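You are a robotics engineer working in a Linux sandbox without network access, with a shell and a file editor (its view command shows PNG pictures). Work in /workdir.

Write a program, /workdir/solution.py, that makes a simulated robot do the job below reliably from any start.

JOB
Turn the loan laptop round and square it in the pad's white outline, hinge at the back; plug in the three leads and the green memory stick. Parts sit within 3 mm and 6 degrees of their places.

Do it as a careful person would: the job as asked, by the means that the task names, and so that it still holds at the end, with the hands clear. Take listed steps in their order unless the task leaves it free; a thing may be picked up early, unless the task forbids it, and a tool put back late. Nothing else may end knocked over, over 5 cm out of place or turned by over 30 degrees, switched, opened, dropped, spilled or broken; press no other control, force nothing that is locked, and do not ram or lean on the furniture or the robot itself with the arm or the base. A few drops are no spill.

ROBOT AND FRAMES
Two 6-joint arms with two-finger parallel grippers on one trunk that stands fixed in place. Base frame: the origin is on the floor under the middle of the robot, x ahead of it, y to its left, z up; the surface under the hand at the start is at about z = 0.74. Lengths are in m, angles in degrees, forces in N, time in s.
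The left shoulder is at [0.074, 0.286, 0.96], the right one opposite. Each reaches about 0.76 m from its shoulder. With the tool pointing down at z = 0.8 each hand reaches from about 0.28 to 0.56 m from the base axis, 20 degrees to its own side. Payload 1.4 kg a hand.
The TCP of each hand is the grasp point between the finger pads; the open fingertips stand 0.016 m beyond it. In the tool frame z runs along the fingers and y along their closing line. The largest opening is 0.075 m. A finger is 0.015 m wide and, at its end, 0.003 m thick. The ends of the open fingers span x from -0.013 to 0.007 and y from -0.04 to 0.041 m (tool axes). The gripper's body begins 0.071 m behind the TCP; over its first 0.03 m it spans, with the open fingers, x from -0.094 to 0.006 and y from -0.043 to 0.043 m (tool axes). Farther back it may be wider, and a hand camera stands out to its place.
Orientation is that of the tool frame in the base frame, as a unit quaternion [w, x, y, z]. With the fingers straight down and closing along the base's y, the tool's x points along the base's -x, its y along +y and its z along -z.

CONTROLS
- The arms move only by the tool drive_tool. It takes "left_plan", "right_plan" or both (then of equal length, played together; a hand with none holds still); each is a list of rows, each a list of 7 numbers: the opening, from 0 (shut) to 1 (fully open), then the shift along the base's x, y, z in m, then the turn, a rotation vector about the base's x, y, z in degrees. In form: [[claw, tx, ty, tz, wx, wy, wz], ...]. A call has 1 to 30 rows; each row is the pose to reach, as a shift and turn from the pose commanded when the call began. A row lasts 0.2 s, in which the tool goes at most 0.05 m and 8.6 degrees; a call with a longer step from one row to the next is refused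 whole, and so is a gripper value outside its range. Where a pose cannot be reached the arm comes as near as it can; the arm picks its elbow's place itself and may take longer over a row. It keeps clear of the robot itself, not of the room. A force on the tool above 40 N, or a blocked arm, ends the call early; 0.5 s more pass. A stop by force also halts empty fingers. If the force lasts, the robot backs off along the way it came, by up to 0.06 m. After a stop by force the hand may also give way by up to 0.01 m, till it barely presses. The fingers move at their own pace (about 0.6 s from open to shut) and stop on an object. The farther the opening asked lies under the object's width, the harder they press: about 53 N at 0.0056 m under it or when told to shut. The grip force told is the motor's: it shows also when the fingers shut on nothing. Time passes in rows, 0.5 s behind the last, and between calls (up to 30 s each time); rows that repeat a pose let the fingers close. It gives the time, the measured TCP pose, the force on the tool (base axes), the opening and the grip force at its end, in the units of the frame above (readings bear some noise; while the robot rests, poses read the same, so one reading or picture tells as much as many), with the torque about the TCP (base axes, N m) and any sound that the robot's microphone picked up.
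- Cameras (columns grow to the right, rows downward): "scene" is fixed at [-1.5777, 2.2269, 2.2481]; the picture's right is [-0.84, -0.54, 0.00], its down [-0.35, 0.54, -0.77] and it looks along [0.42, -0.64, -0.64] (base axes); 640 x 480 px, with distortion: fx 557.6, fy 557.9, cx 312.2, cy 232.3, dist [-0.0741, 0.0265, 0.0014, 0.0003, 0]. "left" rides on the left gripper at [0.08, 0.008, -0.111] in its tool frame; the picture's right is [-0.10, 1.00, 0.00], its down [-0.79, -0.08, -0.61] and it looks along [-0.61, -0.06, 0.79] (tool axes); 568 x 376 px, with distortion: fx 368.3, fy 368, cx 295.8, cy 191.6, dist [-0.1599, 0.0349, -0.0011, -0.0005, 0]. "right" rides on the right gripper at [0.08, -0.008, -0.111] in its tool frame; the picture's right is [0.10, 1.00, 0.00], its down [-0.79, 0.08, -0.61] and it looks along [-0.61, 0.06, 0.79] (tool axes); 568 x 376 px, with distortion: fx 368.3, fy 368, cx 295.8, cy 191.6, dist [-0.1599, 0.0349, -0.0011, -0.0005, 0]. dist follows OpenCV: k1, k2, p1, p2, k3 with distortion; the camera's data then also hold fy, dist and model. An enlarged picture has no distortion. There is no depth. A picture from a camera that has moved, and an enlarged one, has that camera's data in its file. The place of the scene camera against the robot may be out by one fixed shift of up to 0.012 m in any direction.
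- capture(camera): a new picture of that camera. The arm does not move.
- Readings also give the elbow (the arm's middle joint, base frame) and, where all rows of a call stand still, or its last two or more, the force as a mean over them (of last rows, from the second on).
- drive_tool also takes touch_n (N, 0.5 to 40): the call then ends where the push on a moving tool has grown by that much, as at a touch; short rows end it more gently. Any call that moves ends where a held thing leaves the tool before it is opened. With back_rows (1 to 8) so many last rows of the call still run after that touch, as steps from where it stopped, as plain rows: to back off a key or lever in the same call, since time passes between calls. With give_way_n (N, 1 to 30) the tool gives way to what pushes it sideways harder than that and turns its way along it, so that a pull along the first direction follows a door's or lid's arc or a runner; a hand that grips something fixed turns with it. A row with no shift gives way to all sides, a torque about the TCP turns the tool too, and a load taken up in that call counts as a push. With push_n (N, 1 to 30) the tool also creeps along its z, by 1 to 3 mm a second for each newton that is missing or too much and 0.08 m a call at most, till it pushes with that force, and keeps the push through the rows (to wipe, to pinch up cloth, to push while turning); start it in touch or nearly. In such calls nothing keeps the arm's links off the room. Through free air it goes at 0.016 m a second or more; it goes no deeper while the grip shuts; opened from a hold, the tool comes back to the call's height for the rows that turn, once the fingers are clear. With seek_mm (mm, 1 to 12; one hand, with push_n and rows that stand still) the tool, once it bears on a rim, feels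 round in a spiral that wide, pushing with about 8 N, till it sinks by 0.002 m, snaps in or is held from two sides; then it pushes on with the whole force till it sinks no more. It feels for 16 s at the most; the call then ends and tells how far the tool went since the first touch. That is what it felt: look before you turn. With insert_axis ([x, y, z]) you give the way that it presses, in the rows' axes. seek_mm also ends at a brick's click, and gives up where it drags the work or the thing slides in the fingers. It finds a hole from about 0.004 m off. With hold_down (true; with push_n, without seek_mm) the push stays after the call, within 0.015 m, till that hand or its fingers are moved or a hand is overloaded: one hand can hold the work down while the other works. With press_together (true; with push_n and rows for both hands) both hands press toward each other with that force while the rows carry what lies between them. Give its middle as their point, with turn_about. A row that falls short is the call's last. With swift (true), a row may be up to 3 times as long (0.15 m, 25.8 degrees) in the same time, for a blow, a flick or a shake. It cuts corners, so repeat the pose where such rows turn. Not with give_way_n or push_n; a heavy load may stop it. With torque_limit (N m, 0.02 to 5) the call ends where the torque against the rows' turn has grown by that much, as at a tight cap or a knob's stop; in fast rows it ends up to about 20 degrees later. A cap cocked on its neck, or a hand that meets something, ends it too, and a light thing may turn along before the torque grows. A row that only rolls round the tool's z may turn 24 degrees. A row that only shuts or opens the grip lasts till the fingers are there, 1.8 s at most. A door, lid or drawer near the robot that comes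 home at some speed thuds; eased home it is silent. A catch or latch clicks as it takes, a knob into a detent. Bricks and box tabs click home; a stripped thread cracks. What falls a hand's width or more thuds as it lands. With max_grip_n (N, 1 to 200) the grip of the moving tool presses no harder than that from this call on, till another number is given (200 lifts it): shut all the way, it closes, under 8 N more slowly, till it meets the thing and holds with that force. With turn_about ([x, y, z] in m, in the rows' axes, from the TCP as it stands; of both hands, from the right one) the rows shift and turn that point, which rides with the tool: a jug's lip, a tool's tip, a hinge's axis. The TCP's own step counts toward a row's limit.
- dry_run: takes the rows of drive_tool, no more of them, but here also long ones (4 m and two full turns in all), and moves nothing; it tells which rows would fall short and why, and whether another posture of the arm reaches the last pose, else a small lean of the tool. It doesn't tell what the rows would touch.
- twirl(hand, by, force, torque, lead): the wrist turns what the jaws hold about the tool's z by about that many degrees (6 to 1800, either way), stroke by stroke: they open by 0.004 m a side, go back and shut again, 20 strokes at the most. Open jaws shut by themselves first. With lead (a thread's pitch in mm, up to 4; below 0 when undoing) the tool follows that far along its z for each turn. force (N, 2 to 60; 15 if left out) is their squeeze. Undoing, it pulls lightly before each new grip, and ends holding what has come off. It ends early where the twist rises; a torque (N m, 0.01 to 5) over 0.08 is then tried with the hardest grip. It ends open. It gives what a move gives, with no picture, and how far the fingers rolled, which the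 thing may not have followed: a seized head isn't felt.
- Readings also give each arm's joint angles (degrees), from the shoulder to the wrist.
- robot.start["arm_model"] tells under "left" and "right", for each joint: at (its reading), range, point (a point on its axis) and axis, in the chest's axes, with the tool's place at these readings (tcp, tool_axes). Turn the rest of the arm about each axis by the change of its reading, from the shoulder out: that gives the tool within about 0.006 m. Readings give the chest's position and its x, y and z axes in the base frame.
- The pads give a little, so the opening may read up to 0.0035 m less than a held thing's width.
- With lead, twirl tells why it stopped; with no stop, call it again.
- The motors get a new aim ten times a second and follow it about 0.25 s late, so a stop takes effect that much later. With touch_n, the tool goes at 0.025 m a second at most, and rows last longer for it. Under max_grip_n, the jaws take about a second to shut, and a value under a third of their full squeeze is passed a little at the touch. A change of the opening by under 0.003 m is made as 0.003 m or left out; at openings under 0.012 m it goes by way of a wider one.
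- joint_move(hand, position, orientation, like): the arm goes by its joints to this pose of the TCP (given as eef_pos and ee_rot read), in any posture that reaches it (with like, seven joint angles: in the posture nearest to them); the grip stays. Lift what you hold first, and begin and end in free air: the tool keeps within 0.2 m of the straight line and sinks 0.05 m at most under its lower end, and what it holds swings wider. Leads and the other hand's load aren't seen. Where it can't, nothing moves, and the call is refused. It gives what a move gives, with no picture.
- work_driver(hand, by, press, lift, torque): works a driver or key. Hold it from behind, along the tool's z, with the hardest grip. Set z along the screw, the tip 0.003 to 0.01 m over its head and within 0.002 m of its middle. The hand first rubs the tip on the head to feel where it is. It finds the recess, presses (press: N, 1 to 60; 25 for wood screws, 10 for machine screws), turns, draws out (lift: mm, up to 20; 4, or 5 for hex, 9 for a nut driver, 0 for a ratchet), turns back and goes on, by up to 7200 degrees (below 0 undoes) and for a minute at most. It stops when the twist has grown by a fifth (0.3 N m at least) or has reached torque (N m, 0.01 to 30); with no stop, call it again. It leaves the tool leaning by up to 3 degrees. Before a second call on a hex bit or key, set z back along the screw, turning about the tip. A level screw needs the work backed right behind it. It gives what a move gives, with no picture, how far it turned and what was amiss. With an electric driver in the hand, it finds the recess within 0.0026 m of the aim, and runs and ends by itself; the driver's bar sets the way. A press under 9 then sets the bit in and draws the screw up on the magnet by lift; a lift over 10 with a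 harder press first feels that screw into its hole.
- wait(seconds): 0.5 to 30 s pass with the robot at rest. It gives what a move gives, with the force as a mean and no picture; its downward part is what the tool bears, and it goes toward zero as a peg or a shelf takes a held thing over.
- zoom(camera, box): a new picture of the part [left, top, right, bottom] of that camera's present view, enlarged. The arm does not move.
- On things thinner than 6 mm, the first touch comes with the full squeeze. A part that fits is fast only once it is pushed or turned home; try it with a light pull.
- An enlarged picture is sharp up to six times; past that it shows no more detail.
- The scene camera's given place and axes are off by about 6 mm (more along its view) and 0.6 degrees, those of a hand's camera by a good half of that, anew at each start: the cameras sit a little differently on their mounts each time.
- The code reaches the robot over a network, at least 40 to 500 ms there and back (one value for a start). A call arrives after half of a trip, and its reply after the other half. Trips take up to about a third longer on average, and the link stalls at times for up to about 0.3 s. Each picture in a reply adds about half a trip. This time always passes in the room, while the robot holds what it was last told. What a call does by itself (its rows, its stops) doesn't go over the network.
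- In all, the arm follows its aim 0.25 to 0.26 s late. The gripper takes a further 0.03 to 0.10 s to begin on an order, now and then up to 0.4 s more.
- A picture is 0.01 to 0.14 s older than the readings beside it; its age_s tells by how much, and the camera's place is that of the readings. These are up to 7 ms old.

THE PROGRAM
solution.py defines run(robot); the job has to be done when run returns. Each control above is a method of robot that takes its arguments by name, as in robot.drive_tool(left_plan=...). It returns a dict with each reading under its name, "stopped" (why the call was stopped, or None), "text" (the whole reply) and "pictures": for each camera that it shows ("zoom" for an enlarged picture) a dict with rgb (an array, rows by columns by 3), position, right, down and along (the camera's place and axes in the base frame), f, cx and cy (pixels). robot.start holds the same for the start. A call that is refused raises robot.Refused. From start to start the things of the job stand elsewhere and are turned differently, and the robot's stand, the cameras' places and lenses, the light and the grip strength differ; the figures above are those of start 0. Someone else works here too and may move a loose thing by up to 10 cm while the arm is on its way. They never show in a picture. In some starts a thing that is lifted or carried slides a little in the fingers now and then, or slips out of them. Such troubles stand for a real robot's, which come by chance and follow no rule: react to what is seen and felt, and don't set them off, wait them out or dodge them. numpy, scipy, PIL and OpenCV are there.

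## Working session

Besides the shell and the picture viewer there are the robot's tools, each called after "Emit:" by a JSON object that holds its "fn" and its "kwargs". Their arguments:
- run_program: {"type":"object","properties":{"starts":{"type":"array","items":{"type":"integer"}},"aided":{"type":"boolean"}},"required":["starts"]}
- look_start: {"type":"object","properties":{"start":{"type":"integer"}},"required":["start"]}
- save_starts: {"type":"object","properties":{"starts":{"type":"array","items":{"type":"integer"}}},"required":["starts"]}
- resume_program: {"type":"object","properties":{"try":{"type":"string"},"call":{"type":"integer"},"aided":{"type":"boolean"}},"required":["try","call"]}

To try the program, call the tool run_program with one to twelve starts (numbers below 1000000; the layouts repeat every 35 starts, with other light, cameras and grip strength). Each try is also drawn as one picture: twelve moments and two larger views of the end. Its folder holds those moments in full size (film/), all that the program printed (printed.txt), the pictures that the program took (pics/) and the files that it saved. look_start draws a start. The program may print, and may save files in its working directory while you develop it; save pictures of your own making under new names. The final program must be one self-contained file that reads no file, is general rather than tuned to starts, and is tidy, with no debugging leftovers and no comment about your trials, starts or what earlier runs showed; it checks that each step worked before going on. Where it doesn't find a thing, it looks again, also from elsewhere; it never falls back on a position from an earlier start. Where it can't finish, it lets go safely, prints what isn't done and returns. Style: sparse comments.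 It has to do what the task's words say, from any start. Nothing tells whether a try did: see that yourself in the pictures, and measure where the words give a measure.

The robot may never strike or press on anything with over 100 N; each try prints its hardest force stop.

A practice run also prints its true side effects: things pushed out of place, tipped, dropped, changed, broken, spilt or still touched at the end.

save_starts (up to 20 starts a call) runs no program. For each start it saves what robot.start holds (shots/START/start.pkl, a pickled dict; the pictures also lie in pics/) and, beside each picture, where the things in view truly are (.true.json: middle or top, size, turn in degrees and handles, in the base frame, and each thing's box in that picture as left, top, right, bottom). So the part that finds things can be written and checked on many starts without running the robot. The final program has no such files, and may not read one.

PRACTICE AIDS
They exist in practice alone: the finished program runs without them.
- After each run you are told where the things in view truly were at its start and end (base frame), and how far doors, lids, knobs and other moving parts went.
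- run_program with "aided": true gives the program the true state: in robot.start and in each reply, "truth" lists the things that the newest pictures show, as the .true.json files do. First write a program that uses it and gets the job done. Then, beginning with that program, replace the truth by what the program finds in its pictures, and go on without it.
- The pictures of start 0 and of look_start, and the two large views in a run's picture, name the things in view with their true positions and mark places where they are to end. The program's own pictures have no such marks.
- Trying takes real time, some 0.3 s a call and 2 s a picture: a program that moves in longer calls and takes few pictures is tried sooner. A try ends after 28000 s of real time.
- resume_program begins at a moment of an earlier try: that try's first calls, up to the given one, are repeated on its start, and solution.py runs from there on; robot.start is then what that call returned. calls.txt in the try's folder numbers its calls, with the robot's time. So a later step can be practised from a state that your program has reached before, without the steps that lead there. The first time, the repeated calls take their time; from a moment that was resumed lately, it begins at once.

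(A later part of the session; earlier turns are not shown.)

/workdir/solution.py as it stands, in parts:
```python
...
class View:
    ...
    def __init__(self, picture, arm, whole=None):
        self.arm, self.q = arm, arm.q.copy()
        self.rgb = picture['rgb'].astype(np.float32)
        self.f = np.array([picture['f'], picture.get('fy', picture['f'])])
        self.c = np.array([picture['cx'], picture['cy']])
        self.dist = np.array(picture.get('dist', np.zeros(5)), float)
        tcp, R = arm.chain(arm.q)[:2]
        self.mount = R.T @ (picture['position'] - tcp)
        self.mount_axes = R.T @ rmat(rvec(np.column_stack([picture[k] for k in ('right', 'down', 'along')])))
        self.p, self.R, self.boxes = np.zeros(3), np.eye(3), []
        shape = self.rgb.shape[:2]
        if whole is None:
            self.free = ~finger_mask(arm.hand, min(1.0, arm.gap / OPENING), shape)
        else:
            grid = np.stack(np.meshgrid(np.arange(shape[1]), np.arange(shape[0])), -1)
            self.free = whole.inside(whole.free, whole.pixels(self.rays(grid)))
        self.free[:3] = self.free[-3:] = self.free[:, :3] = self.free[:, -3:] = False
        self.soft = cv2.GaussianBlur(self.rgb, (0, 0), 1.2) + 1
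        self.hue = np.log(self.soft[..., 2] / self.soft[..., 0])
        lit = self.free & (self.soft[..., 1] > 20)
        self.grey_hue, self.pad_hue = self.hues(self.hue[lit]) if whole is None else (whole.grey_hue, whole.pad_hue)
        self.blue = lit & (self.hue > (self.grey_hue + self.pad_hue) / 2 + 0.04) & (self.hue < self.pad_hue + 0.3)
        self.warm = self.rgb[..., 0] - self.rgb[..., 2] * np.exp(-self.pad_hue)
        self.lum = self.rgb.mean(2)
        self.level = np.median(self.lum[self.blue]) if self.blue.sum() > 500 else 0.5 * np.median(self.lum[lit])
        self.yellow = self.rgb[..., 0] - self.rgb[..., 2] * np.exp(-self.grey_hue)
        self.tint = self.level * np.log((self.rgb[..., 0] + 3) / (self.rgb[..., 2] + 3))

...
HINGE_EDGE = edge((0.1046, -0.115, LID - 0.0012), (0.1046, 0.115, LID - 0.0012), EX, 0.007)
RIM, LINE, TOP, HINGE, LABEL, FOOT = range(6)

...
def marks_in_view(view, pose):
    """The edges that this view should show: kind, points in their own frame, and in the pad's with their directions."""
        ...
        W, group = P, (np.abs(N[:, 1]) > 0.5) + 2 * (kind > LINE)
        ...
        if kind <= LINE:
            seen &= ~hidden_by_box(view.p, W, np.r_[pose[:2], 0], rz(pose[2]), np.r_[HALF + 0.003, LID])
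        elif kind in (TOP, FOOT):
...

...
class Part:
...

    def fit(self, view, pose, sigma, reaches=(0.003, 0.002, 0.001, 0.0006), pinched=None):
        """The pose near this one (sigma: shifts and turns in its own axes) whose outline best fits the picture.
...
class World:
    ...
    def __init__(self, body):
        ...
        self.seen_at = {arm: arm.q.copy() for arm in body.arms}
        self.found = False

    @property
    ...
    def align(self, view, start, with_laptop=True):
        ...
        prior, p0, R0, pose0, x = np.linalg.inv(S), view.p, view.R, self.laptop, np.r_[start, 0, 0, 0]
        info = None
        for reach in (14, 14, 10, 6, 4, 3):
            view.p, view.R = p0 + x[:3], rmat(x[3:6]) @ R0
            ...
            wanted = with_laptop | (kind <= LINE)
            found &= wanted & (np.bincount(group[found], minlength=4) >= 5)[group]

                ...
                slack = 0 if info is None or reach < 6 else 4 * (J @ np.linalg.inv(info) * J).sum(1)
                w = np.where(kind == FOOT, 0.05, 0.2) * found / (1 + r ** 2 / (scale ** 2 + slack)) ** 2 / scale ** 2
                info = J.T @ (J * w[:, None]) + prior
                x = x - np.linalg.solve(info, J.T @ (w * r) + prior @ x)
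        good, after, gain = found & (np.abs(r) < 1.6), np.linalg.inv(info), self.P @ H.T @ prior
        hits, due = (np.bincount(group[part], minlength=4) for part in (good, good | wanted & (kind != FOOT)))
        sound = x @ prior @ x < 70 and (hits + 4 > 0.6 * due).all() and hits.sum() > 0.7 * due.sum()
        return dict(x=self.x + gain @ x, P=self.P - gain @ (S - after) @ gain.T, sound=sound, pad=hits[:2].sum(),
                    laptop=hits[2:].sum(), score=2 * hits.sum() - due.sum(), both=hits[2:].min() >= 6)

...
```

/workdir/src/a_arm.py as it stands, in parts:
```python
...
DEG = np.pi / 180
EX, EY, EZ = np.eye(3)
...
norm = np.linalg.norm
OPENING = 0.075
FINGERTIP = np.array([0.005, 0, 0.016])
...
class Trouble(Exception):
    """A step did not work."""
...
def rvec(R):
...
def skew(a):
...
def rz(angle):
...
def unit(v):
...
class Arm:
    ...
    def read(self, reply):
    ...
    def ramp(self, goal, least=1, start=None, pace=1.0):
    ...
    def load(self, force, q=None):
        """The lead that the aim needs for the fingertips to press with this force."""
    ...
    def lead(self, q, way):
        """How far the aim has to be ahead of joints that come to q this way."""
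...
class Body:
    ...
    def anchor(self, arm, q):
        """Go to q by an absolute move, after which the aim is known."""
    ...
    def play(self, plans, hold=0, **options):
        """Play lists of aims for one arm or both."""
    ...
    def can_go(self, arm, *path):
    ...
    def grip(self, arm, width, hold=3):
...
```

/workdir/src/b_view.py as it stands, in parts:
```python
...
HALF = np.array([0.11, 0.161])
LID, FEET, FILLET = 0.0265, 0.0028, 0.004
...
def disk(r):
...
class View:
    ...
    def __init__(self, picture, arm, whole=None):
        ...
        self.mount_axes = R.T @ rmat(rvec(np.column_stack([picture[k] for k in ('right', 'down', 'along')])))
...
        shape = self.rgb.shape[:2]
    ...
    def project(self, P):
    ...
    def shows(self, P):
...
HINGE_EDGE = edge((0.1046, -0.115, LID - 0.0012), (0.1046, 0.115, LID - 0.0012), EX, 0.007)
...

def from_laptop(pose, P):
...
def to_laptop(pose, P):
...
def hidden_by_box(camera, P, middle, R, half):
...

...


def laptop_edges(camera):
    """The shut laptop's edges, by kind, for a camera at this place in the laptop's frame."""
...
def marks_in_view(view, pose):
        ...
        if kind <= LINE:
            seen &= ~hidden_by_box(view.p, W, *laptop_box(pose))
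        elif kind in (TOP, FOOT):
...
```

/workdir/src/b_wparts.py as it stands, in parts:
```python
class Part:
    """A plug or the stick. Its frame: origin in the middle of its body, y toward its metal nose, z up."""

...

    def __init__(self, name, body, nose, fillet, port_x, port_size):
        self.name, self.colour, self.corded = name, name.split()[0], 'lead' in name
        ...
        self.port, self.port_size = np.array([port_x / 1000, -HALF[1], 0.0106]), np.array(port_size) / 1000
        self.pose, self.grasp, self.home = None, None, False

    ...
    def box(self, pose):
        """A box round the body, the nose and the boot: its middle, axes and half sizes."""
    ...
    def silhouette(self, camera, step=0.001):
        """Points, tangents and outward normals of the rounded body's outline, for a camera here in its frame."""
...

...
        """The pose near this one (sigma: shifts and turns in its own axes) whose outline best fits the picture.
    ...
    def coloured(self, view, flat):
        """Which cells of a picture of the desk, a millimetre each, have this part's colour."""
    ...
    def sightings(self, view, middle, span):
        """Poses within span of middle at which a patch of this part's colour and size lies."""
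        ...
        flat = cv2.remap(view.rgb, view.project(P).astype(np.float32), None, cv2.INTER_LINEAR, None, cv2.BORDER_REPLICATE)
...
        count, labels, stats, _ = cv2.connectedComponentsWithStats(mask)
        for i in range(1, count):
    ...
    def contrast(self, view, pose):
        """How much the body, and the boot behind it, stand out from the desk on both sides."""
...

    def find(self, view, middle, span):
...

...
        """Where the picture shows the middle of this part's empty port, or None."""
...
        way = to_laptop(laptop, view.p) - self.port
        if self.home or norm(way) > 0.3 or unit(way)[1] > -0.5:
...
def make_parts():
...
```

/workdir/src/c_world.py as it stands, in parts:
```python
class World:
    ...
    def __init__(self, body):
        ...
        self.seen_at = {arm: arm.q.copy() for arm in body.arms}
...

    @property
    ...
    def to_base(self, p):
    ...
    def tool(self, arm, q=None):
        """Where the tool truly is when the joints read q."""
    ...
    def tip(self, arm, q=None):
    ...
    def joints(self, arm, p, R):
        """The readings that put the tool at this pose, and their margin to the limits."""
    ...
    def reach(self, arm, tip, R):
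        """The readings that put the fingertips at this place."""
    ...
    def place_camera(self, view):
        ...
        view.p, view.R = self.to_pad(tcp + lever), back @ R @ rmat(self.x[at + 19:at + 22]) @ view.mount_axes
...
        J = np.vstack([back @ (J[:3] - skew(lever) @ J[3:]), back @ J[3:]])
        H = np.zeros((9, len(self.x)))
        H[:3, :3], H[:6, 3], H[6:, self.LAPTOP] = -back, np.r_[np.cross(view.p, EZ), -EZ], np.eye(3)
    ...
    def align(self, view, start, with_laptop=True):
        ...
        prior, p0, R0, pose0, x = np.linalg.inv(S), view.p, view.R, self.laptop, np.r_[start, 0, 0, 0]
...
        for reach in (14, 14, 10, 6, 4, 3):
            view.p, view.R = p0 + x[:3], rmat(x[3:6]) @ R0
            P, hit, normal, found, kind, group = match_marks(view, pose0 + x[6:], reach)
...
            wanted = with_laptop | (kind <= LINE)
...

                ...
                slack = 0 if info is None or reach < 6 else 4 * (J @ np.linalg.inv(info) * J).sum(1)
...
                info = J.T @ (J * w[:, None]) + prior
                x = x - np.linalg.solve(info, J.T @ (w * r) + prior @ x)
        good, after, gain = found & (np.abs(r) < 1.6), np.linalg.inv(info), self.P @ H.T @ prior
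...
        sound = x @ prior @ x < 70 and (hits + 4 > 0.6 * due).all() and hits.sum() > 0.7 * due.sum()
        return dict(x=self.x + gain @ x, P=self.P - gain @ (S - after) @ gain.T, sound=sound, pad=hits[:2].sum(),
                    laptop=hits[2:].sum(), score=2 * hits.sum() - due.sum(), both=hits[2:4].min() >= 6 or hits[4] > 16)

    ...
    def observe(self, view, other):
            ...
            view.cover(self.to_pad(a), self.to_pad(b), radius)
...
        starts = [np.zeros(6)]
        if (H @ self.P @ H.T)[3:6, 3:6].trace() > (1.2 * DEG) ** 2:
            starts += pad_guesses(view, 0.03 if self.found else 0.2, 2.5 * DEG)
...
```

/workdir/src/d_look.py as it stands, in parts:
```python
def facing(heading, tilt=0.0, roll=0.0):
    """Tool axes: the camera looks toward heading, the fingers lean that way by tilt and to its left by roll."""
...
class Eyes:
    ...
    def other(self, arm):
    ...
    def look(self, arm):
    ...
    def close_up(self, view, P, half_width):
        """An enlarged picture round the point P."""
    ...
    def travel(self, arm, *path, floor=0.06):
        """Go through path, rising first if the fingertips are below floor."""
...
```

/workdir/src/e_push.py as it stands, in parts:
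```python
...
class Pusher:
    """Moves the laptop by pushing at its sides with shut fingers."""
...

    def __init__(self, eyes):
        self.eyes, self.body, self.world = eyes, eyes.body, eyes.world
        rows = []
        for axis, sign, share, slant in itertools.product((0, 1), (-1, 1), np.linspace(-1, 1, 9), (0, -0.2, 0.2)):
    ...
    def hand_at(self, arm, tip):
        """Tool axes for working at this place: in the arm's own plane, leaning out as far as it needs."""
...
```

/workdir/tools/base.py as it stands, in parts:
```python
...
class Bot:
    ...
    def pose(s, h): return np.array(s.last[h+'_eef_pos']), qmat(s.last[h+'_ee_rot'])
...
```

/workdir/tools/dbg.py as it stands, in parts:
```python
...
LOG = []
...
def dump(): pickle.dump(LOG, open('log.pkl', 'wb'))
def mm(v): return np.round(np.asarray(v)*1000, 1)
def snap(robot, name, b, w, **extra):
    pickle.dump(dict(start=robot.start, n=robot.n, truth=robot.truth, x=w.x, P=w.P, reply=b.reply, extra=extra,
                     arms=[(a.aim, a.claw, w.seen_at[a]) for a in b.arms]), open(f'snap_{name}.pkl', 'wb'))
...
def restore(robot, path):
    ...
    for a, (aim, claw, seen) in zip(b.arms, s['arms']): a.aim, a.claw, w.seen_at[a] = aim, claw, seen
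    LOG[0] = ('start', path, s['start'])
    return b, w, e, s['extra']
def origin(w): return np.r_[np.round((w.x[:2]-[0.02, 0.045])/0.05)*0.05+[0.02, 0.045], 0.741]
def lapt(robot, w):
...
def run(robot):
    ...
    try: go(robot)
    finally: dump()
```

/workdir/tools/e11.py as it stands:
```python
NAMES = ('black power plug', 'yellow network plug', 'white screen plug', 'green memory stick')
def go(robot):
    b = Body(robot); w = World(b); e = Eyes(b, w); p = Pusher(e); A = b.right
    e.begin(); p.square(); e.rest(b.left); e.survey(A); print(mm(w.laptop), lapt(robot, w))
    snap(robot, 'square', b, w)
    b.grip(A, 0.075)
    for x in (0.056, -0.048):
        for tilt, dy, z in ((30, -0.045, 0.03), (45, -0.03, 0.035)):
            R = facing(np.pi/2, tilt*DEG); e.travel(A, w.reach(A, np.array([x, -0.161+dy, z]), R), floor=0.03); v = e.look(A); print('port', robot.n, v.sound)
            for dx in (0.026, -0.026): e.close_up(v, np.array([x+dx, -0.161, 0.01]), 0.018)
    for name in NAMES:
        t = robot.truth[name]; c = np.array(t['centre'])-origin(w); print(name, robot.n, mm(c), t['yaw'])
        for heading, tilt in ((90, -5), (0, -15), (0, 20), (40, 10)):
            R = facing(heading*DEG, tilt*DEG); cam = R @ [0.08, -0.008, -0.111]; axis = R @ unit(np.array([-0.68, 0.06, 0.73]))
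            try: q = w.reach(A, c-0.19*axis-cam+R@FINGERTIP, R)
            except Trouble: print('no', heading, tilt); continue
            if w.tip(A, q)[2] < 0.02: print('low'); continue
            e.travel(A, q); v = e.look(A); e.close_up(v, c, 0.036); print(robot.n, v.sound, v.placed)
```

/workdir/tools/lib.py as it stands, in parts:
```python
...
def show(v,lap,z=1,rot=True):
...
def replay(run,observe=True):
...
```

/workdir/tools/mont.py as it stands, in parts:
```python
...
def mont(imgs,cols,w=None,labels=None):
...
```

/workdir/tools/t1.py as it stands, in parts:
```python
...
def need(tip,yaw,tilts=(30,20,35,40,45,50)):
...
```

View /workdir/view/a.png

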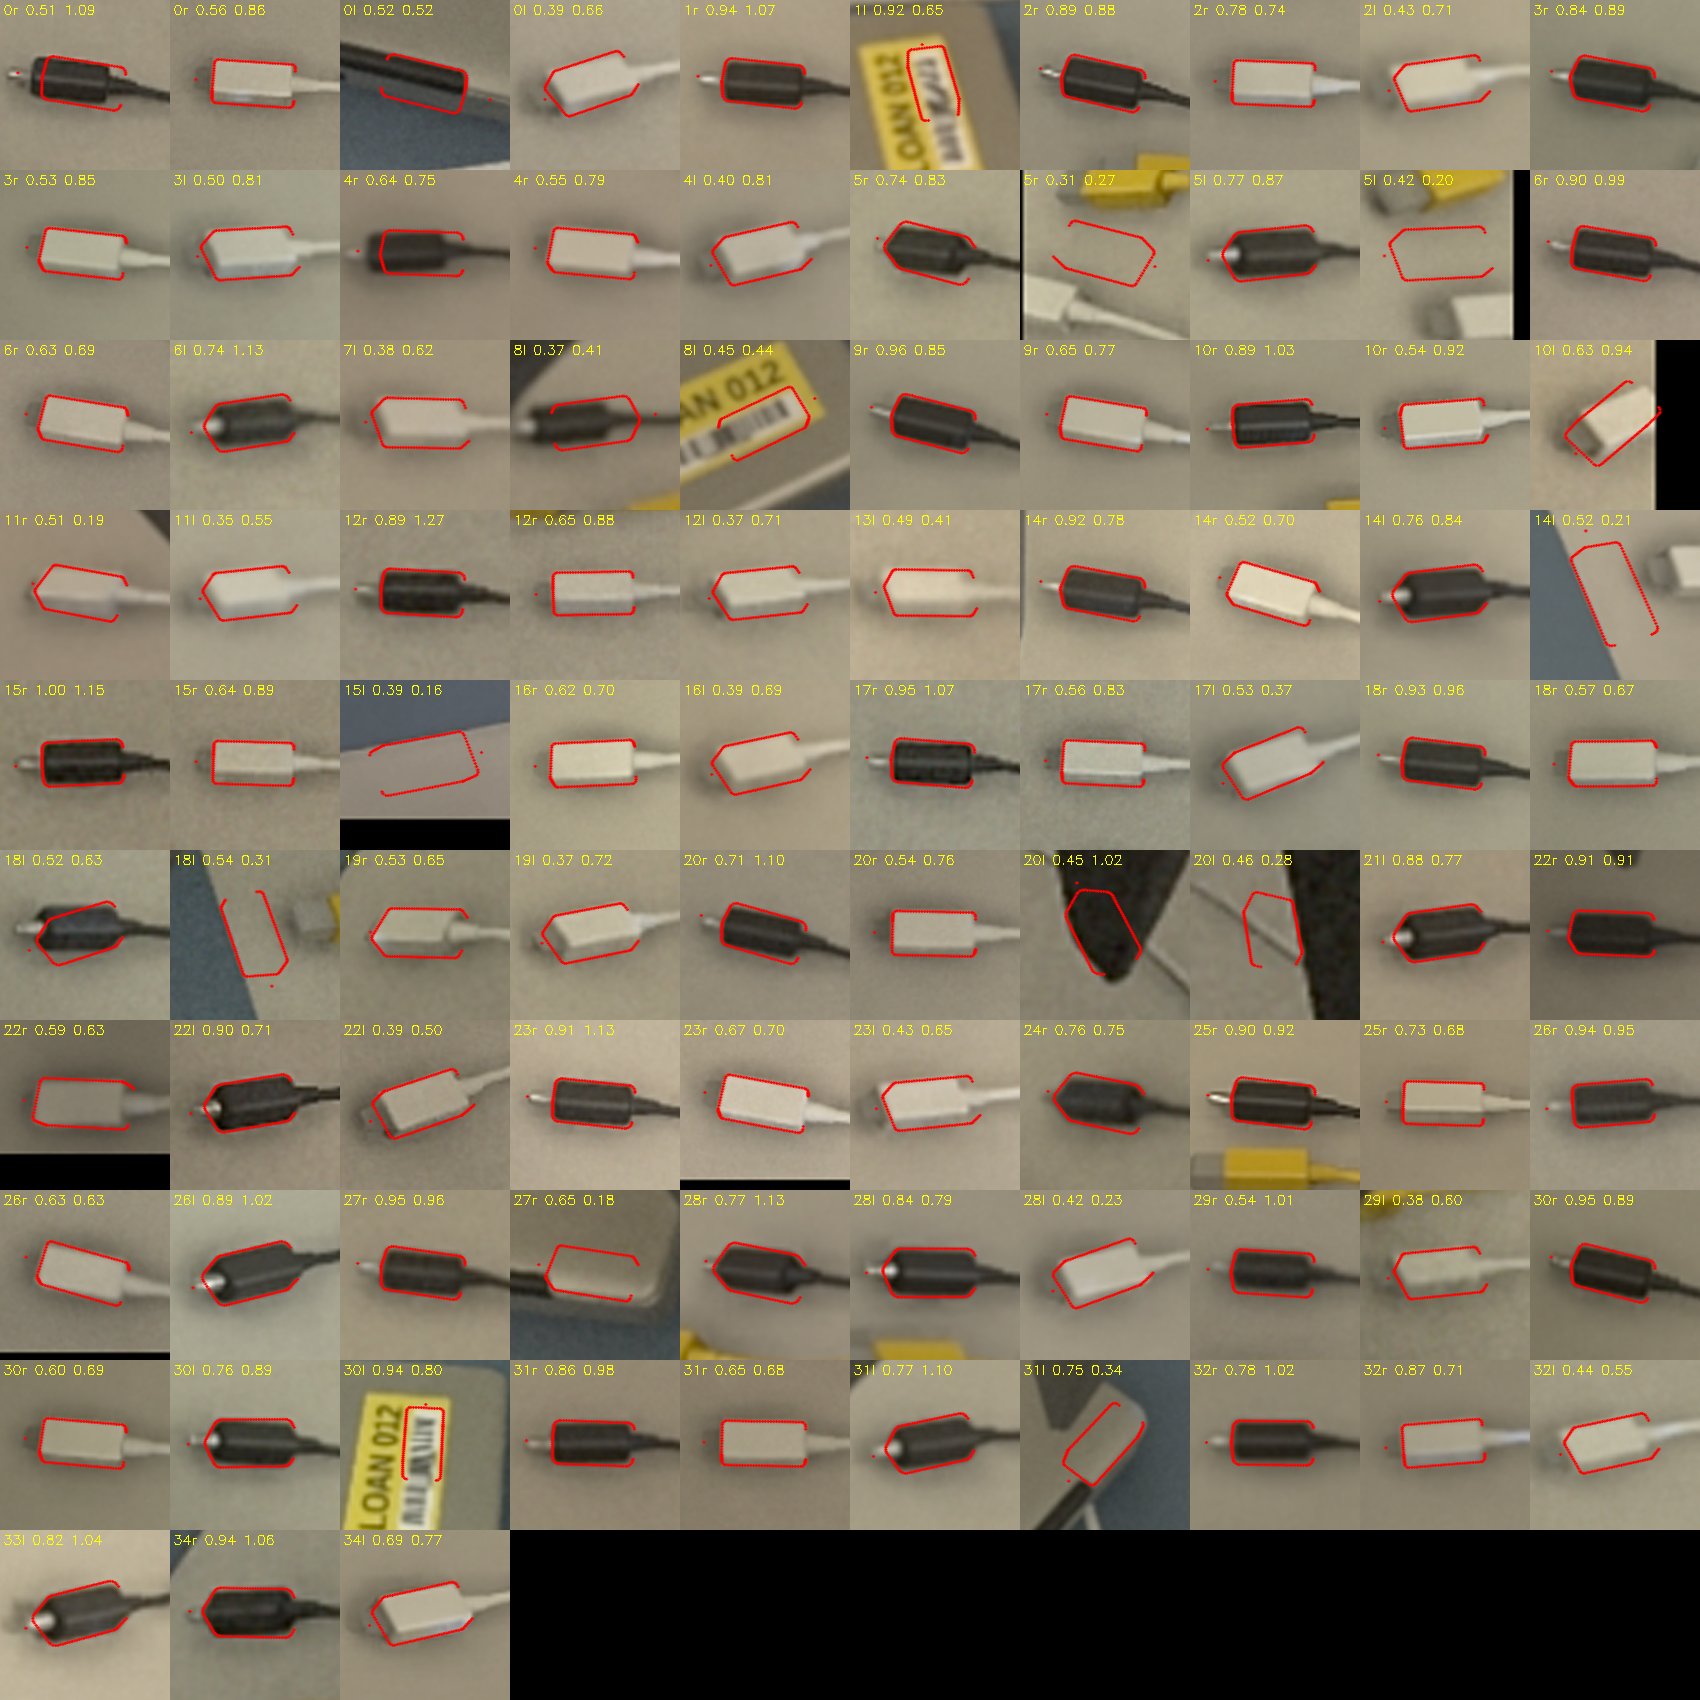

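```bash
cd /workdir && python3 - <<'E'
s=open('src/b_wparts.py').read()
s=s.replace("def fit(self, view, pose, sigma, reaches=(0.003, 0.002, 0.001, 0.0006), pinched=None):","def fit(self, view, pose, sigma, reaches=(0.007, 0.004, 0.002, 0.001, 0.0006), pinched=None):")
s=s.replace('''        mask = cv2.morphologyEx((self.coloured(view, flat) & view.shows(P)).astype(np.uint8), cv2.MORPH_OPEN, disk(4))
''','''        seen = view.shows(P) & ~hidden_by_box(view.p, P, *laptop_box(view.laptop))
        mask = cv2.morphologyEx((self.coloured(view, flat) & seen).astype(np.uint8), cv2.MORPH_OPEN, disk(4))
''')
a=s.index('    def find('); b=s.index('    def port_pixel')
s=s[:a]+'''    def find(self, view, middle, span):
        """Poses at which the part seems to lie in this picture, best first."""
        fits = [self.fit(view, guess, self.LYING) for guess in self.sightings(view, middle, span)]
        rated = [(share, self.contrast(view, pose), pose) for pose, share in fits]
        rated.sort(key=lambda fit: -0.5 * fit[0] - min(fit[1], 1))
        return [pose for share, contrast, pose in rated if share > 0.3 and contrast > 0.25]

'''+s[b:]
s=s.replace('''y toward its metal nose, z up."""

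''','''y toward its metal nose, z up."""

    LYING = np.array([0.005, 0.005, 0.001, 0.5 * DEG, 0.5 * DEG, 10 * DEG])

''')
s=s.replace("def port_pixel(self, view, laptop):","def port_pixel(self, view):").replace("        cell, size = 0.00025, self.port_size / 2\n","        cell, size, laptop = 0.00025, self.port_size / 2, view.laptop\n")
open('src/b_wparts.py','w').write(s)

s=open('src/b_view.py').read()
s=s.replace("self.p, self.R, self.boxes = np.zeros(3), np.eye(3), []","self.p, self.R, self.laptop, self.boxes, self.ports = np.zeros(3), np.eye(3), np.zeros(3), [], {}")
s=s.replace("def laptop_edges(camera):",'''def laptop_box(pose):
    return np.r_[pose[:2], 0], rz(pose[2]), np.r_[HALF + 0.003, LID]


def laptop_edges(camera):''')
s=s.replace("hidden_by_box(view.p, W, np.r_[pose[:2], 0], rz(pose[2]), np.r_[HALF + 0.003, LID])","hidden_by_box(view.p, W, *laptop_box(pose))")
open('src/b_view.py','w').write(s)

s=open('src/c_world.py').read()
s=s.replace("        self.found = False\n","        self.found, self.parts = False, make_parts()\n")
s=s.replace("        J = np.vstack([back @ (J[:3] - skew(lever) @ J[3:]), back @ J[3:]])\n","        view.laptop = self.laptop\n        J = np.vstack([back @ (J[:3] - skew(lever) @ J[3:]), back @ J[3:]])\n")
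s=s.replace('''        info = None
''','''        info, ports = None, list(view.ports.items()) * with_laptop
''')
s=s.replace('''            wanted = with_laptop | (kind <= LINE)
''','''            for (part, pixel), axis in itertools.product(ports, np.eye(2)):
                P, hit, normal, found, kind, group = (np.append(column, [row], 0) for column, row in zip(
                    (P, hit, normal, found, kind, group), (part.port, pixel, axis, True, PORT, 4)))
            wanted = with_laptop | (kind <= LINE)
''')
s=s.replace("found &= wanted & (np.bincount(group[found], minlength=4) >= 5)[group]","found &= wanted & (np.bincount(group[found], minlength=5) >= [5, 5, 5, 5, 0])[group]")
s=s.replace('''                w = np.where(kind == FOOT, 0.05, 0.2) * found / (1 + r ** 2 / (scale ** 2 + slack)) ** 2 / scale ** 2
''','''                w = WEIGHT[kind] * found / (1 + r ** 2 / (scale ** 2 + slack)) ** 2 / scale ** 2
''')
s=s.replace("hits, due = (np.bincount(group[part], minlength=4) for part in (good, good | wanted & (kind != FOOT)))","hits, due = (np.bincount(group[part], minlength=5) * [1, 1, 1, 1, 8] for part in (good, good | wanted & (kind != FOOT)))")
s=s.replace("both=hits[2:].min() >= 6)","both=hits[2:4].min() >= 6 or hits[4] > 16)")
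s=s.replace('''        starts = [np.zeros(6)]
''','''        view.boxes = [part.box(part.pose) for part in self.parts if part.pose]
        pixels = {part: part.port_pixel(view) for part in self.parts if self.found}
        view.ports = {part: pixel for part, pixel in pixels.items() if pixel is not None}
        starts = [np.zeros(6)]
''')
open('src/c_world.py','w').write(s)
s=open('src/b_view.py').read()
s=s.replace("RIM, LINE, TOP, HINGE, LABEL, FOOT = range(6)","RIM, LINE, TOP, HINGE, LABEL, FOOT, PORT = range(7)\nWEIGHT = np.array([0.2, 0.2, 0.2, 0.2, 0.2, 0.05, 8.0])")
open('src/b_view.py','w').write(s)
E
cat > /tmp/a.py <<'E'
from lib import *
ims=[]
for i,name,kw,r,v,b,w in replay('018'):
    if name=='capture':
        res={p.colour[0]:(px-v.project(from_laptop(w.laptop,p.port))).round(2).tolist() for p,px in v.ports.items()}
        print(i,v.sound,v.placed,w.laptop*[1000,1000,1/DEG],(w.x[:3]*1000),res)
        if i>=88: ims.append(show(v,w.laptop))
cv2.imwrite('view/a.png',mont(ims[:9],3))
E
./py /tmp/a.py
```

```text
5 True True [ 44.8 135.6  -5. ] [376.4 137.6 740.9] {}
8 True True [ 44.9 135.5  -5. ] [376.7 140.8 741.3] {}
17 True True [21.4 15.9 -2.7] [377.8 140.  741.9] {}
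25 True True [-2.  17.7 -1.1] [377.5 140.8 741.9] {}
43 True True [-1.9  1.4 -0.6] [377.4 140.8 742. ] {}
46 True True [-1.8  1.5 -0.6] [377.5 140.7 742.1] {}
56 True True [1.1 1.5 0.4] [377.3 141.1 742.2] {}
66 True True [0.7 1.5 0.2] [377.1 141.3 742.3] {}
81 True True [0.6 1.1 0.1] [377.1 141.4 742.4] {}
85 True True [0.5 0.9 0.1] [376.6 140.6 742.3] {}
88 True True [ 0.5  0.7 -0. ] [376.5 141.  742.2] {'b': [-0.01, -0.02], 'y': [0.09, -0.12], 'g': [-0.01, 0.01]}
92 True True [ 0.6  0.7 -0. ] [376.3 141.2 742. ] {'b': [-0.04, 0.12], 'y': [0.09, -0.01], 'w': [0.02, -0.03], 'g': [-0.06, -0.04]}
96 True True [ 0.3  0.4 -0.1] [375.7 141.  741.8] {'b': [0.05, -0.09], 'w': [0.07, -0.03], 'g': [-0.05, -0.05]}
100 True True [ 0.5  0.4 -0.1] [375.8 141.  741.4] {'b': [-0.04, -0.09], 'y': [0.05, -0.03], 'w': [0.07, -0.02], 'g': [-0.14, 0.13]}
104 False False [ 0.5  0.4 -0.1] [375.8 141.  741.4] {}
107 False False [ 0.5  0.4 -0.1] [375.8 141.  741.4] {}
110 True True [ 0.5  0.4 -0.1] [375.8 140.7 741.3] {}
113 True True [ 0.2 -0.3 -0.2] [375.9 141.4 741.7] {'y': [-0.02, -0.04], 'w': [-0.08, -0.01]}
116 False False [ 0.2 -0.3 -0.2] [375.9 141.4 741.7] {}
119 True True [ 0.  -0.5 -0.2] [375.9 141.7 741.8] {'w': [-0.09, -0.05]}
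```

View /workdir/view/a.png

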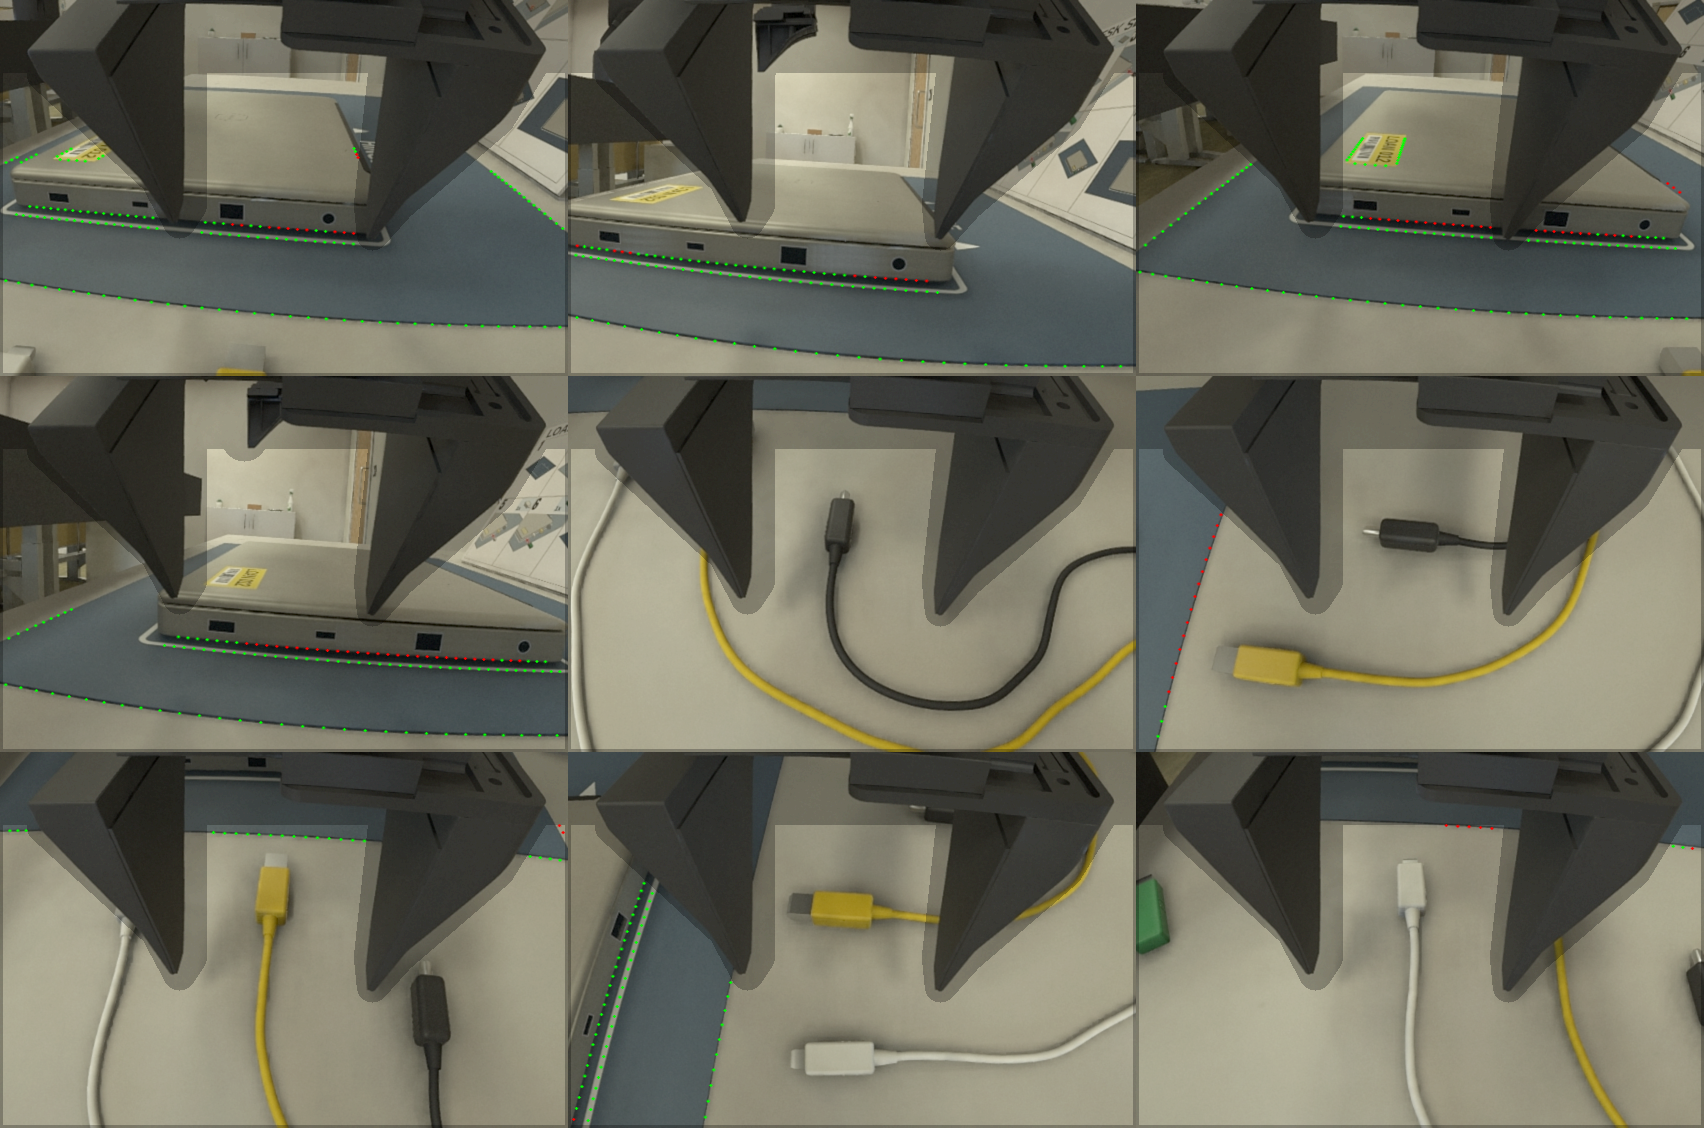

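```bash
cd /workdir && cat > src/f_plug.py <<'E'


def compose(a, b):
    return a[0] + a[1] @ b[0], a[1] @ b[1]


def inverse(a):
    return -a[0] @ a[1], a[1].T


def yaw_of(R):
    return np.arctan2(-R[0, 1], R[1, 1])


class Plugger:
    """Puts the parts into their ports with the right hand while the left one holds the laptop down."""

    OPEN, HOVER, PRESS = 0.036, 0.035, 24.0
    OVERVIEWS = ((0.04, -0.33), (-0.1, -0.33), (0.12, -0.42), (-0.05, -0.45), (0.1, -0.24), (-0.12, -0.22))

    def __init__(self, eyes):
        self.eyes, self.body, self.world = eyes, eyes.body, eyes.world
        self.arm, self.helper = self.body.right, self.body.left

    def overview(self, part):
        """Look down on the desk, from one place after another, for where the part may lie."""
        body, world, arm = self.body, self.world, self.arm
        arm.claw = 0.0
        for x, y in self.OVERVIEWS:
            spot = np.array([x, y, 0])
            way = (world.to_base(spot) - arm.points[0]) * [1, 1, 0]
            R = facing(np.arctan2(way[1], way[0]), np.interp(norm(way), (0.15, 0.55), (-25, 5)) * DEG)
            q, margin = world.joints(arm, spot - 0.27 * R @ unit(np.array([-0.35, 0, 1])) - R @ [0.08, 0, -0.111], R)
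            if margin < 2 * DEG or not body.can_go(arm, q):
                continue
            self.eyes.travel(arm, q)
            body.anchor(arm, q)
            view = self.eyes.look(arm)
            yield from part.find(view, spot, 0.2)[:2]

    def grip_spot(self, part, pose):
        return np.r_[(pose[0] + pose[1][:, 1] * (part.half[1] - 0.02 - 0.003 * (not part.corded)))[:2], pose[0][2] - part.half[2]]

    def hand_for(self, part, pose):
        """Tool axes for taking the part at this pose, and whether it can go in from such a grip."""
        body, world, arm, spot = self.body, self.world, self.arm, self.grip_spot(part, pose)
        options = itertools.product((30, 22, 38, 14, 46, 5, -10), range(-40, 41, 4))
        for tilt, roll in sorted(options, key=lambda option: abs(option[0] - 30) + 4 * abs(option[1])):
            R = facing(yaw_of(pose[1]) + np.pi / 2, tilt * DEG, roll * DEG)
            path = [world.joints(arm, spot + rise * EZ - R @ FINGERTIP, R) for rise in (self.HOVER, 0)]
            if min(margin for _, margin in path) > 2.5 * DEG and body.can_go(arm, *(q for q, _ in path)):
                return R
        raise Trouble(f'the {part.name} lies out of reach')

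    def close_look(self, part, pose):
        """The part's pose from the hand that hovers over it, or None."""
        view = self.eyes.look(self.arm)
        found = part.find(view, pose[0], 0.12)
        if not found:
            return None
        pose = min(found, key=lambda other: norm(other[0] - pose[0]) + 0.01 * norm(other[1] - pose[1]))
        return part.fit(self.eyes.close_up(view, pose[0], 0.04), pose, part.LYING, (0.002, 0.001, 0.0006))[0]

    def pick(self, part, pose):
        """Take the part by its sides; tells whether the hand has it."""
        body, world, arm = self.body, self.world, self.arm
        arm.claw, R = self.OPEN / OPENING, self.hand_for(part, pose)
        self.eyes.travel(arm, world.reach(arm, self.grip_spot(part, pose) + self.HOVER * EZ, R), floor=0.05)
        for _ in range(3):
            before, pose = pose, self.close_look(part, pose)
            if pose is None:
                return False
            R, spot = self.hand_for(part, pose), self.grip_spot(part, pose)
            if norm(pose[0] - before[0]) < 0.012 and norm(rvec(pose[1] @ before[1].T)) < 12 * DEG:
                break
            body.go(arm, world.reach(arm, spot + self.HOVER * EZ, R))
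        body.go(arm, world.reach(arm, spot + 0.016 * EZ, R))
        self.creep(world.reach(arm, spot + 0.003 * EZ, R))
        q = world.reach(arm, spot + 0.0005 * EZ, R)
        self.creep(q, -1.5 * EZ)
        body.grip(arm, 0)
        if abs(arm.gap - 2 * part.half[0] + 0.0008) > 0.0025:
            return False
        p, R = world.tool(arm)
        across = -R[:, 1] * np.sign(-R[:, 1] @ pose[1][:, 0])
        ahead = unit(np.cross(EZ, across))
        middle = pose[0] + across * ((p - pose[0]) @ across)
        part.grasp = compose(inverse((p, R)), (middle, np.column_stack([across, ahead, np.cross(across, ahead)])))
        return self.watch(part, np.array([0.003, 0.003, 0.0008, 1 * DEG, 0.7 * DEG, 0.5 * DEG])) > 0.3

    def creep(self, q, force=np.zeros(3), hold=2):
        """One short move toward q, with the lead that friction and this force need."""
        arm = self.arm
        self.body.play({arm: arm.ramp(q + arm.lead(q, q - arm.q) + arm.load(force, q))}, hold)

    def held(self, part, q=None):
        return compose(self.world.tool(self.arm, q), part.grasp)

    def watch(self, part, sigma):
        """Look at the part in the fingers; gives the share of its outline that was found."""
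        part.pose = self.held(part)
        view = self.eyes.look(self.arm)
        pose = compose((view.p, view.R), part.seen) if part.seen else self.held(part)
        zoom = self.eyes.close_up(view, pose[0], 0.028)
        pinched = ((self.world.tip(self.arm) - pose[0]) @ pose[1])[1]
        part.pose, share = part.fit(zoom, pose, sigma, (0.003, 0.002, 0.001, 0.0006), pinched)
        part.seen = compose(inverse((view.p, view.R)), part.pose)
        part.grasp = compose(inverse(self.world.tool(self.arm)), part.pose)
        return share

    def nose(self, part):
        """The tip of the held part's nose, from the middle of its port, in the laptop's axes."""
        p, R = self.held(part)
        return to_laptop(self.world.laptop, p + R[:, 1] * (part.half[1] + part.nose)) - part.port

    def presenting(self, part, offset):
        """Joint angles with the nose straight, at this offset from its port."""
        laptop = self.world.laptop
        pose = from_laptop(laptop, part.port + offset - EY * (part.half[1] + part.nose)), rz(laptop[2])
        p, R = compose(pose, inverse(part.grasp))
        return self.world.reach(self.arm, p + R @ FINGERTIP, R)

    def carry(self, part):
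        p, R = self.world.tool(self.arm)
        up = self.world.joints(self.arm, p + 0.03 * EZ, R)[0]
        self.body.go(self.arm, up, self.presenting(part, [0, -0.035, 0.022]), self.presenting(part, [0, -0.028, 0]))

    def brace(self, part):
        """Press the left fingertips on the lid, in line with the port."""
        body, world, arm = self.body, self.world, self.helper
        spot = from_laptop(world.laptop, np.array([np.clip(part.port[0], -0.07, 0.07), 0.05, LID]))
        R = Pusher.hand_at(self, arm, spot)
        arm.claw = 0.0
        self.eyes.travel(arm, world.reach(arm, spot + 0.03 * EZ, R))
        body.anchor(arm, world.reach(arm, spot + 0.03 * EZ, R))
        body.go(arm, world.reach(arm, spot - 0.004 * EZ, R))
        self.braced = arm.q.copy()
        body.play({arm: arm.ramp(self.braced + arm.load(-self.PRESS * EZ), 5)}, hold=2)
E
sed -i 's/self.pose, self.grasp, self.home = None, None, False/self.pose, self.grasp, self.seen, self.home = None, None, None, False/' src/b_wparts.py
sed -i 's/R = Pusher.hand_at(self, arm, spot)/R = self.pusher.hand_at(arm, spot)/; s/    def __init__(self, eyes):\n        self.eyes, self.body, self.world = eyes, eyes.body, eyes.world\n        self.arm/X/' src/f_plug.py
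python3 - <<'E'
s=open('src/f_plug.py').read()
s=s.replace("""    def __init__(self, eyes):
        self.eyes, self.body, self.world = eyes, eyes.body, eyes.world
""","""    def __init__(self, pusher):
        self.pusher, self.eyes, self.body, self.world = pusher, pusher.eyes, pusher.body, pusher.world
""")
open('src/f_plug.py','w').write(s)
s=open('tools/dbg.py').read()
s=s.replace("reply=b.reply, extra=extra,","reply=b.reply, extra=extra, parts=[(p.pose, p.grasp, p.seen, p.home) for p in w.parts],")
s=s.replace("    LOG[0] = ('start', path","    for p, st in zip(w.parts, s.get('parts', [])): p.pose, p.grasp, p.seen, p.home = st\n    LOG[0] = ('start', path")
s+='''
NAMES = ('black power plug', 'yellow network plug', 'white screen plug', 'green memory stick')
def draw_part(im,v,part,pose,z=1,col=(0,0,255),o=(0,0)):
    p,R=pose; P=part.silhouette((v.p-p)@R)[0]; P=np.vstack([P,[0,part.half[1]+part.nose,0]])
    for u in v.project(p+P@R.T): cv2.circle(im,tuple(np.round(((u-o+0.5)*z-0.5)*16).astype(int)),20,col,-1,cv2.LINE_AA,4)
FITS = []
def trace_fits(robot):
    fit = Part.fit
    def f(s, view, pose, sigma, *a, **k):
        r = fit(s, view, pose, sigma, *a, **k)
        if not view.dist.any():
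            im = (255*(view.rgb[:, :, ::-1]/255.)**0.7).astype(np.uint8).copy(); draw_part(im, view, s, pose, col=(255, 200, 0)); draw_part(im, view, s, r[0])
            for u in [view.project(from_laptop(view.laptop, s.port))]: cv2.drawMarker(im, tuple(int(k) for k in u), (0, 255, 0), 0, 14)
            d = mm((r[0][0]-pose[0])@pose[1]); im = im[::-1, ::-1].copy(); cv2.putText(im, f'{robot.n} {r[1]:.2f} {d}', (3, 18), 0, 0.6, (0, 255, 255), 2); FITS.append(im)
            print('     fit', robot.n, s.colour, round(r[1], 2), d, rvec(pose[1].T@r[0][1])/DEG)
        return r
    Part.fit = f
def save_fits():
    for k in range(0, len(FITS), 20):
        ims = [cv2.resize(i, (426, 282), interpolation=cv2.INTER_AREA) for i in FITS[k:k+20]]; ims += [ims[0]*0]*(-len(ims) % 4)
        cv2.imwrite(f'fits{k//20}.png', np.vstack([np.hstack(ims[i:i+4]) for i in range(0, len(ims), 4)]))
def tru(robot, w, part):
    t = robot.truth.get(NAMES[w.parts.index(part)])
    if not t: return None
    c = np.array(t['centre'])-origin(w); R = rz(t['yaw']*DEG)
    return mm(c-R[:, 1]*(part.nose-0.01*part.corded)/2), t['yaw'], t.get('tilt')
def sounds(b): return [v for k, v in b.reply.items() if 'sound' in k or 'heard' in k] + [l for l in b.reply['text'].split('\\n') if 'click' in l or 'thud' in l]
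'''
s=s.replace("    finally: dump()","    finally: dump(); save_fits()")
open('tools/dbg.py','w').write(s)
E
cat > tools/e13.py <<'E'
def go(robot):
    b, w, e, x = restore(robot, '/workdir/runs/018_start18/snap_square.pkl'); A = b.right; g = Plugger(Pusher(e)); trace_fits(robot)
    part = w.parts[0]
    for pose in g.overview(part):
        print('seen', robot.n, mm(pose[0]), yaw_of(pose[1])/DEG, tru(robot, w, part))
        if g.pick(part, pose): break
    print('picked', robot.n, A.gap, mm(part.pose[0]), mm(w.tip(A)), tru(robot, w, part))
    g.carry(part); g.watch(part, np.array([0.001, 0.001, 0.001, 1*DEG, 0.3*DEG, 0.3*DEG])); print('nose', mm(g.nose(part)), mm(part.pose[0]), tru(robot, w, part))
    g.brace(part); print('braced', b.left.force, mm(w.tip(b.left)), mm(w.tip(b.left, g.braced)), lapt(robot, w))
    for y in (-0.018, -0.012, -0.008, -0.008):
        g.creep(g.presenting(part, [0, y, 0])); print(y, mm(g.nose(part)))
    g.watch(part, np.array([0.0003, 0.0003, 0.0003, 0.3*DEG, 0.1*DEG, 0.1*DEG])); print('nose', mm(g.nose(part)), mm(part.pose[0]), tru(robot, w, part), e.last[A].sound, len(e.last[A].ports))
    snap(robot, 'before', b, w, braced=g.braced)
    for y in (-0.005, -0.003, -0.001, 0.001, 0.003):
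        g.creep(g.presenting(part, [0, y, 0])); print(y, mm(g.nose(part)), A.force, sounds(b))
    for F in (2, 4, 6, 9, 12, 16, 20, 24):
        y = g.nose(part)[1]; q = g.presenting(part, [0, y+0.002, 0]); L = b.left
        b.play({A: A.ramp(q+A.lead(q, q-A.q)+A.load(F*EY, q), 3), L: L.ramp(g.braced+L.load(-g.PRESS*EZ-0.5*F*EY), 3)}, 2)
        print(F, mm(g.nose(part)), A.force, L.force, mm(w.tip(L)), sounds(b))
    b.play({A: A.ramp(A.q, 5), L: L.ramp(g.braced+L.load(-g.PRESS*EZ), 5)}, 2); print('relaxed', mm(g.nose(part)), A.force)
    g.watch(part, np.array([0.001, 0.001, 0.001, 1*DEG, 0.1*DEG, 0.1*DEG])); print('nose', mm(g.nose(part)), mm(part.pose[0]), tru(robot, w, part), e.last[A].sound, lapt(robot, w), mm(w.laptop))
E
./build tools/dbg.py tools/e13.py
```

```text
(no output)
```

Emit:
{"fn": "resume_program", "kwargs": {"try": "018_start18", "call": 85, "aided": true}}

```text
start 18: the program ran to its end; ended at 217 s after 44 calls; force stops 0; side effects: loan laptop lid is still touched; loan power is still touched; picture: runs/020_start18/film.png
truly, at the start (base frame, m): loan laptop middle [0.415, 0.28, 0.751], turned -95.0 degrees; black power plug middle [0.493, -0.189, 0.746], turned -2.0 degrees; yellow network plug middle [0.422, -0.13, 0.746], turned 0.0 degrees; white screen plug middle [0.349, -0.139, 0.745], turned 7.0 degrees; white screen lead middle [0.495, -0.3, 0.743]; yellow network lead middle [0.537, -0.251, 0.743]; loan laptop lid middle [0.414, 0.281, 0.764], turned to -0.0 degrees (shut 0.0, open 110.0); black power lead middle [0.586, -0.23, 0.743]
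truly, at the end (base frame, m): loan laptop middle [0.371, 0.148, 0.751], turned -89.0 degrees; black power plug middle [0.454, -0.028, 0.752], turned 1.0 degrees; yellow network plug middle [0.422, -0.13, 0.746], turned 0.0 degrees; loan laptop lid middle [0.37, 0.148, 0.764], turned to -0.0 degrees (shut 0.0, open 110.0); black power lead middle [0.572, -0.132, 0.746]; loan desk leaflet middle [0.734, 0.27, 0.873], turned -90.0 degrees
truly, parts that move: loan laptop lid turns from 0 (shut) to 110 (open) degrees: -0 at the start, -0 to -0 on the way, -0 at the end
seen 89 [ 123.8 -340.5    5.2] -1.897846651502384 (array([ 123., -334.,    5.]), -2.0, 90)
     fit 93 black 0.89 [-0.4  1.5 -0.6] [-0.1  0.1 -0.7]
     fit 100 black 0.67 [0.4 0.1 0. ] [-0. -0.  0.]
picked 100 0.0121 [ 122.7 -331.     4.6] [ 121.9 -337.4   -3.6] (array([ 125., -335.,    6.]), -3.0, 90)
     fit 103 black 0.78 [0.5 0.2 0.7] [ 0.3 -0.   0. ]
nose [ -1.  -24.3   1.4] [  81.2 -209.8   11.8] (array([  84., -214.,   11.]), 0.0, 90)
braced [ 0.3 -0.3 22.7] [64.8 49.6 22.3] [65.9 50.7 23.9] (array([-0., -0.]), 0.0)
-0.018 [ -1.5 -16.7  -0.9]
-0.012 [ -0.7 -10.5  -0.4]
-0.008 [ 1.  -8.2  1.8]
-0.008 [ 0.9 -8.3  1.6]
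     fit 113 black 0.36 [ 0. -0. -0.] [ 0. -0.  0.]
nose [ 1.  -8.1  1.8] [  83.1 -193.6   12.3] (array([  86., -199.,   12.]), 0.0, 90) False 2
SNAP before 113
-0.005 [-0.7 -5.8  0.6] [-2.  -2.2  1.5] []
-0.003 [ 1.6 -3.8  1. ] [-3.3 -1.   0.3] []
-0.001 [ 0.7 -1.5  1.2] [-0.7 -0.9  1.2] []
0.001 [0.3 0.3 0.3] [-2.5 -1.6  0.7] []
0.003 [-0.4  3.   0.9] [-2.3 -1.4  0.3] []
2 [0.2 5.3 1.6] [-2.6 -4.4  0.9] [-0.6  0.5 24.2] [64.7 48.5 22.6] []
4 [-0.1  6.5  1.8] [-2.5 -6.6  1.9] [ 0.1  3.1 24.7] [64.6 47.5 22.4] []
6 [-0.   7.2  2. ] [-3.5 -9.   2.2] [-1.5  2.3 24.5] [64.6 47.2 22.5] []
9 [-0.1  8.2  2.3] [ -4.6 -12.3   2.5] [-1.7  3.4 22.8] [64.5 46.9 22.5] []
12 [-0.3  9.6  3. ] [ -0.2 -13.9   1.8] [ 0.4  4.9 23.6] [64.6 46.5 22.4] []
16 [-0.4 11.1  3.5] [ -2.  -19.2   2.5] [ 0.2  6.3 23.4] [64.7 45.8 22.5] []
20 [-0.5 12.4  4. ] [ -4.8 -24.    2.8] [-1.2  8.5 23.3] [64.6 45.  22.6] []
24 [-2.2 25.9  4.9] [ -3.2 -23.8   0. ] [-1.2 10.7 21.7] [65.8 38.8 22.7] ['snap']
relaxed [-1.1 18.4  2.1] [ 2.   0.  -0.3]
     fit 129 black 0.96 [0.7 0.4 0.7] [0.1 0.  0. ]
nose [-0.7 18.8  3. ] [  81.8 -166.7   13.2] (array([  84., -173.,   11.]), 1.0, 90) False (array([1., 3.]), 1.0) [ 0.4  0.6 -1.3]
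```

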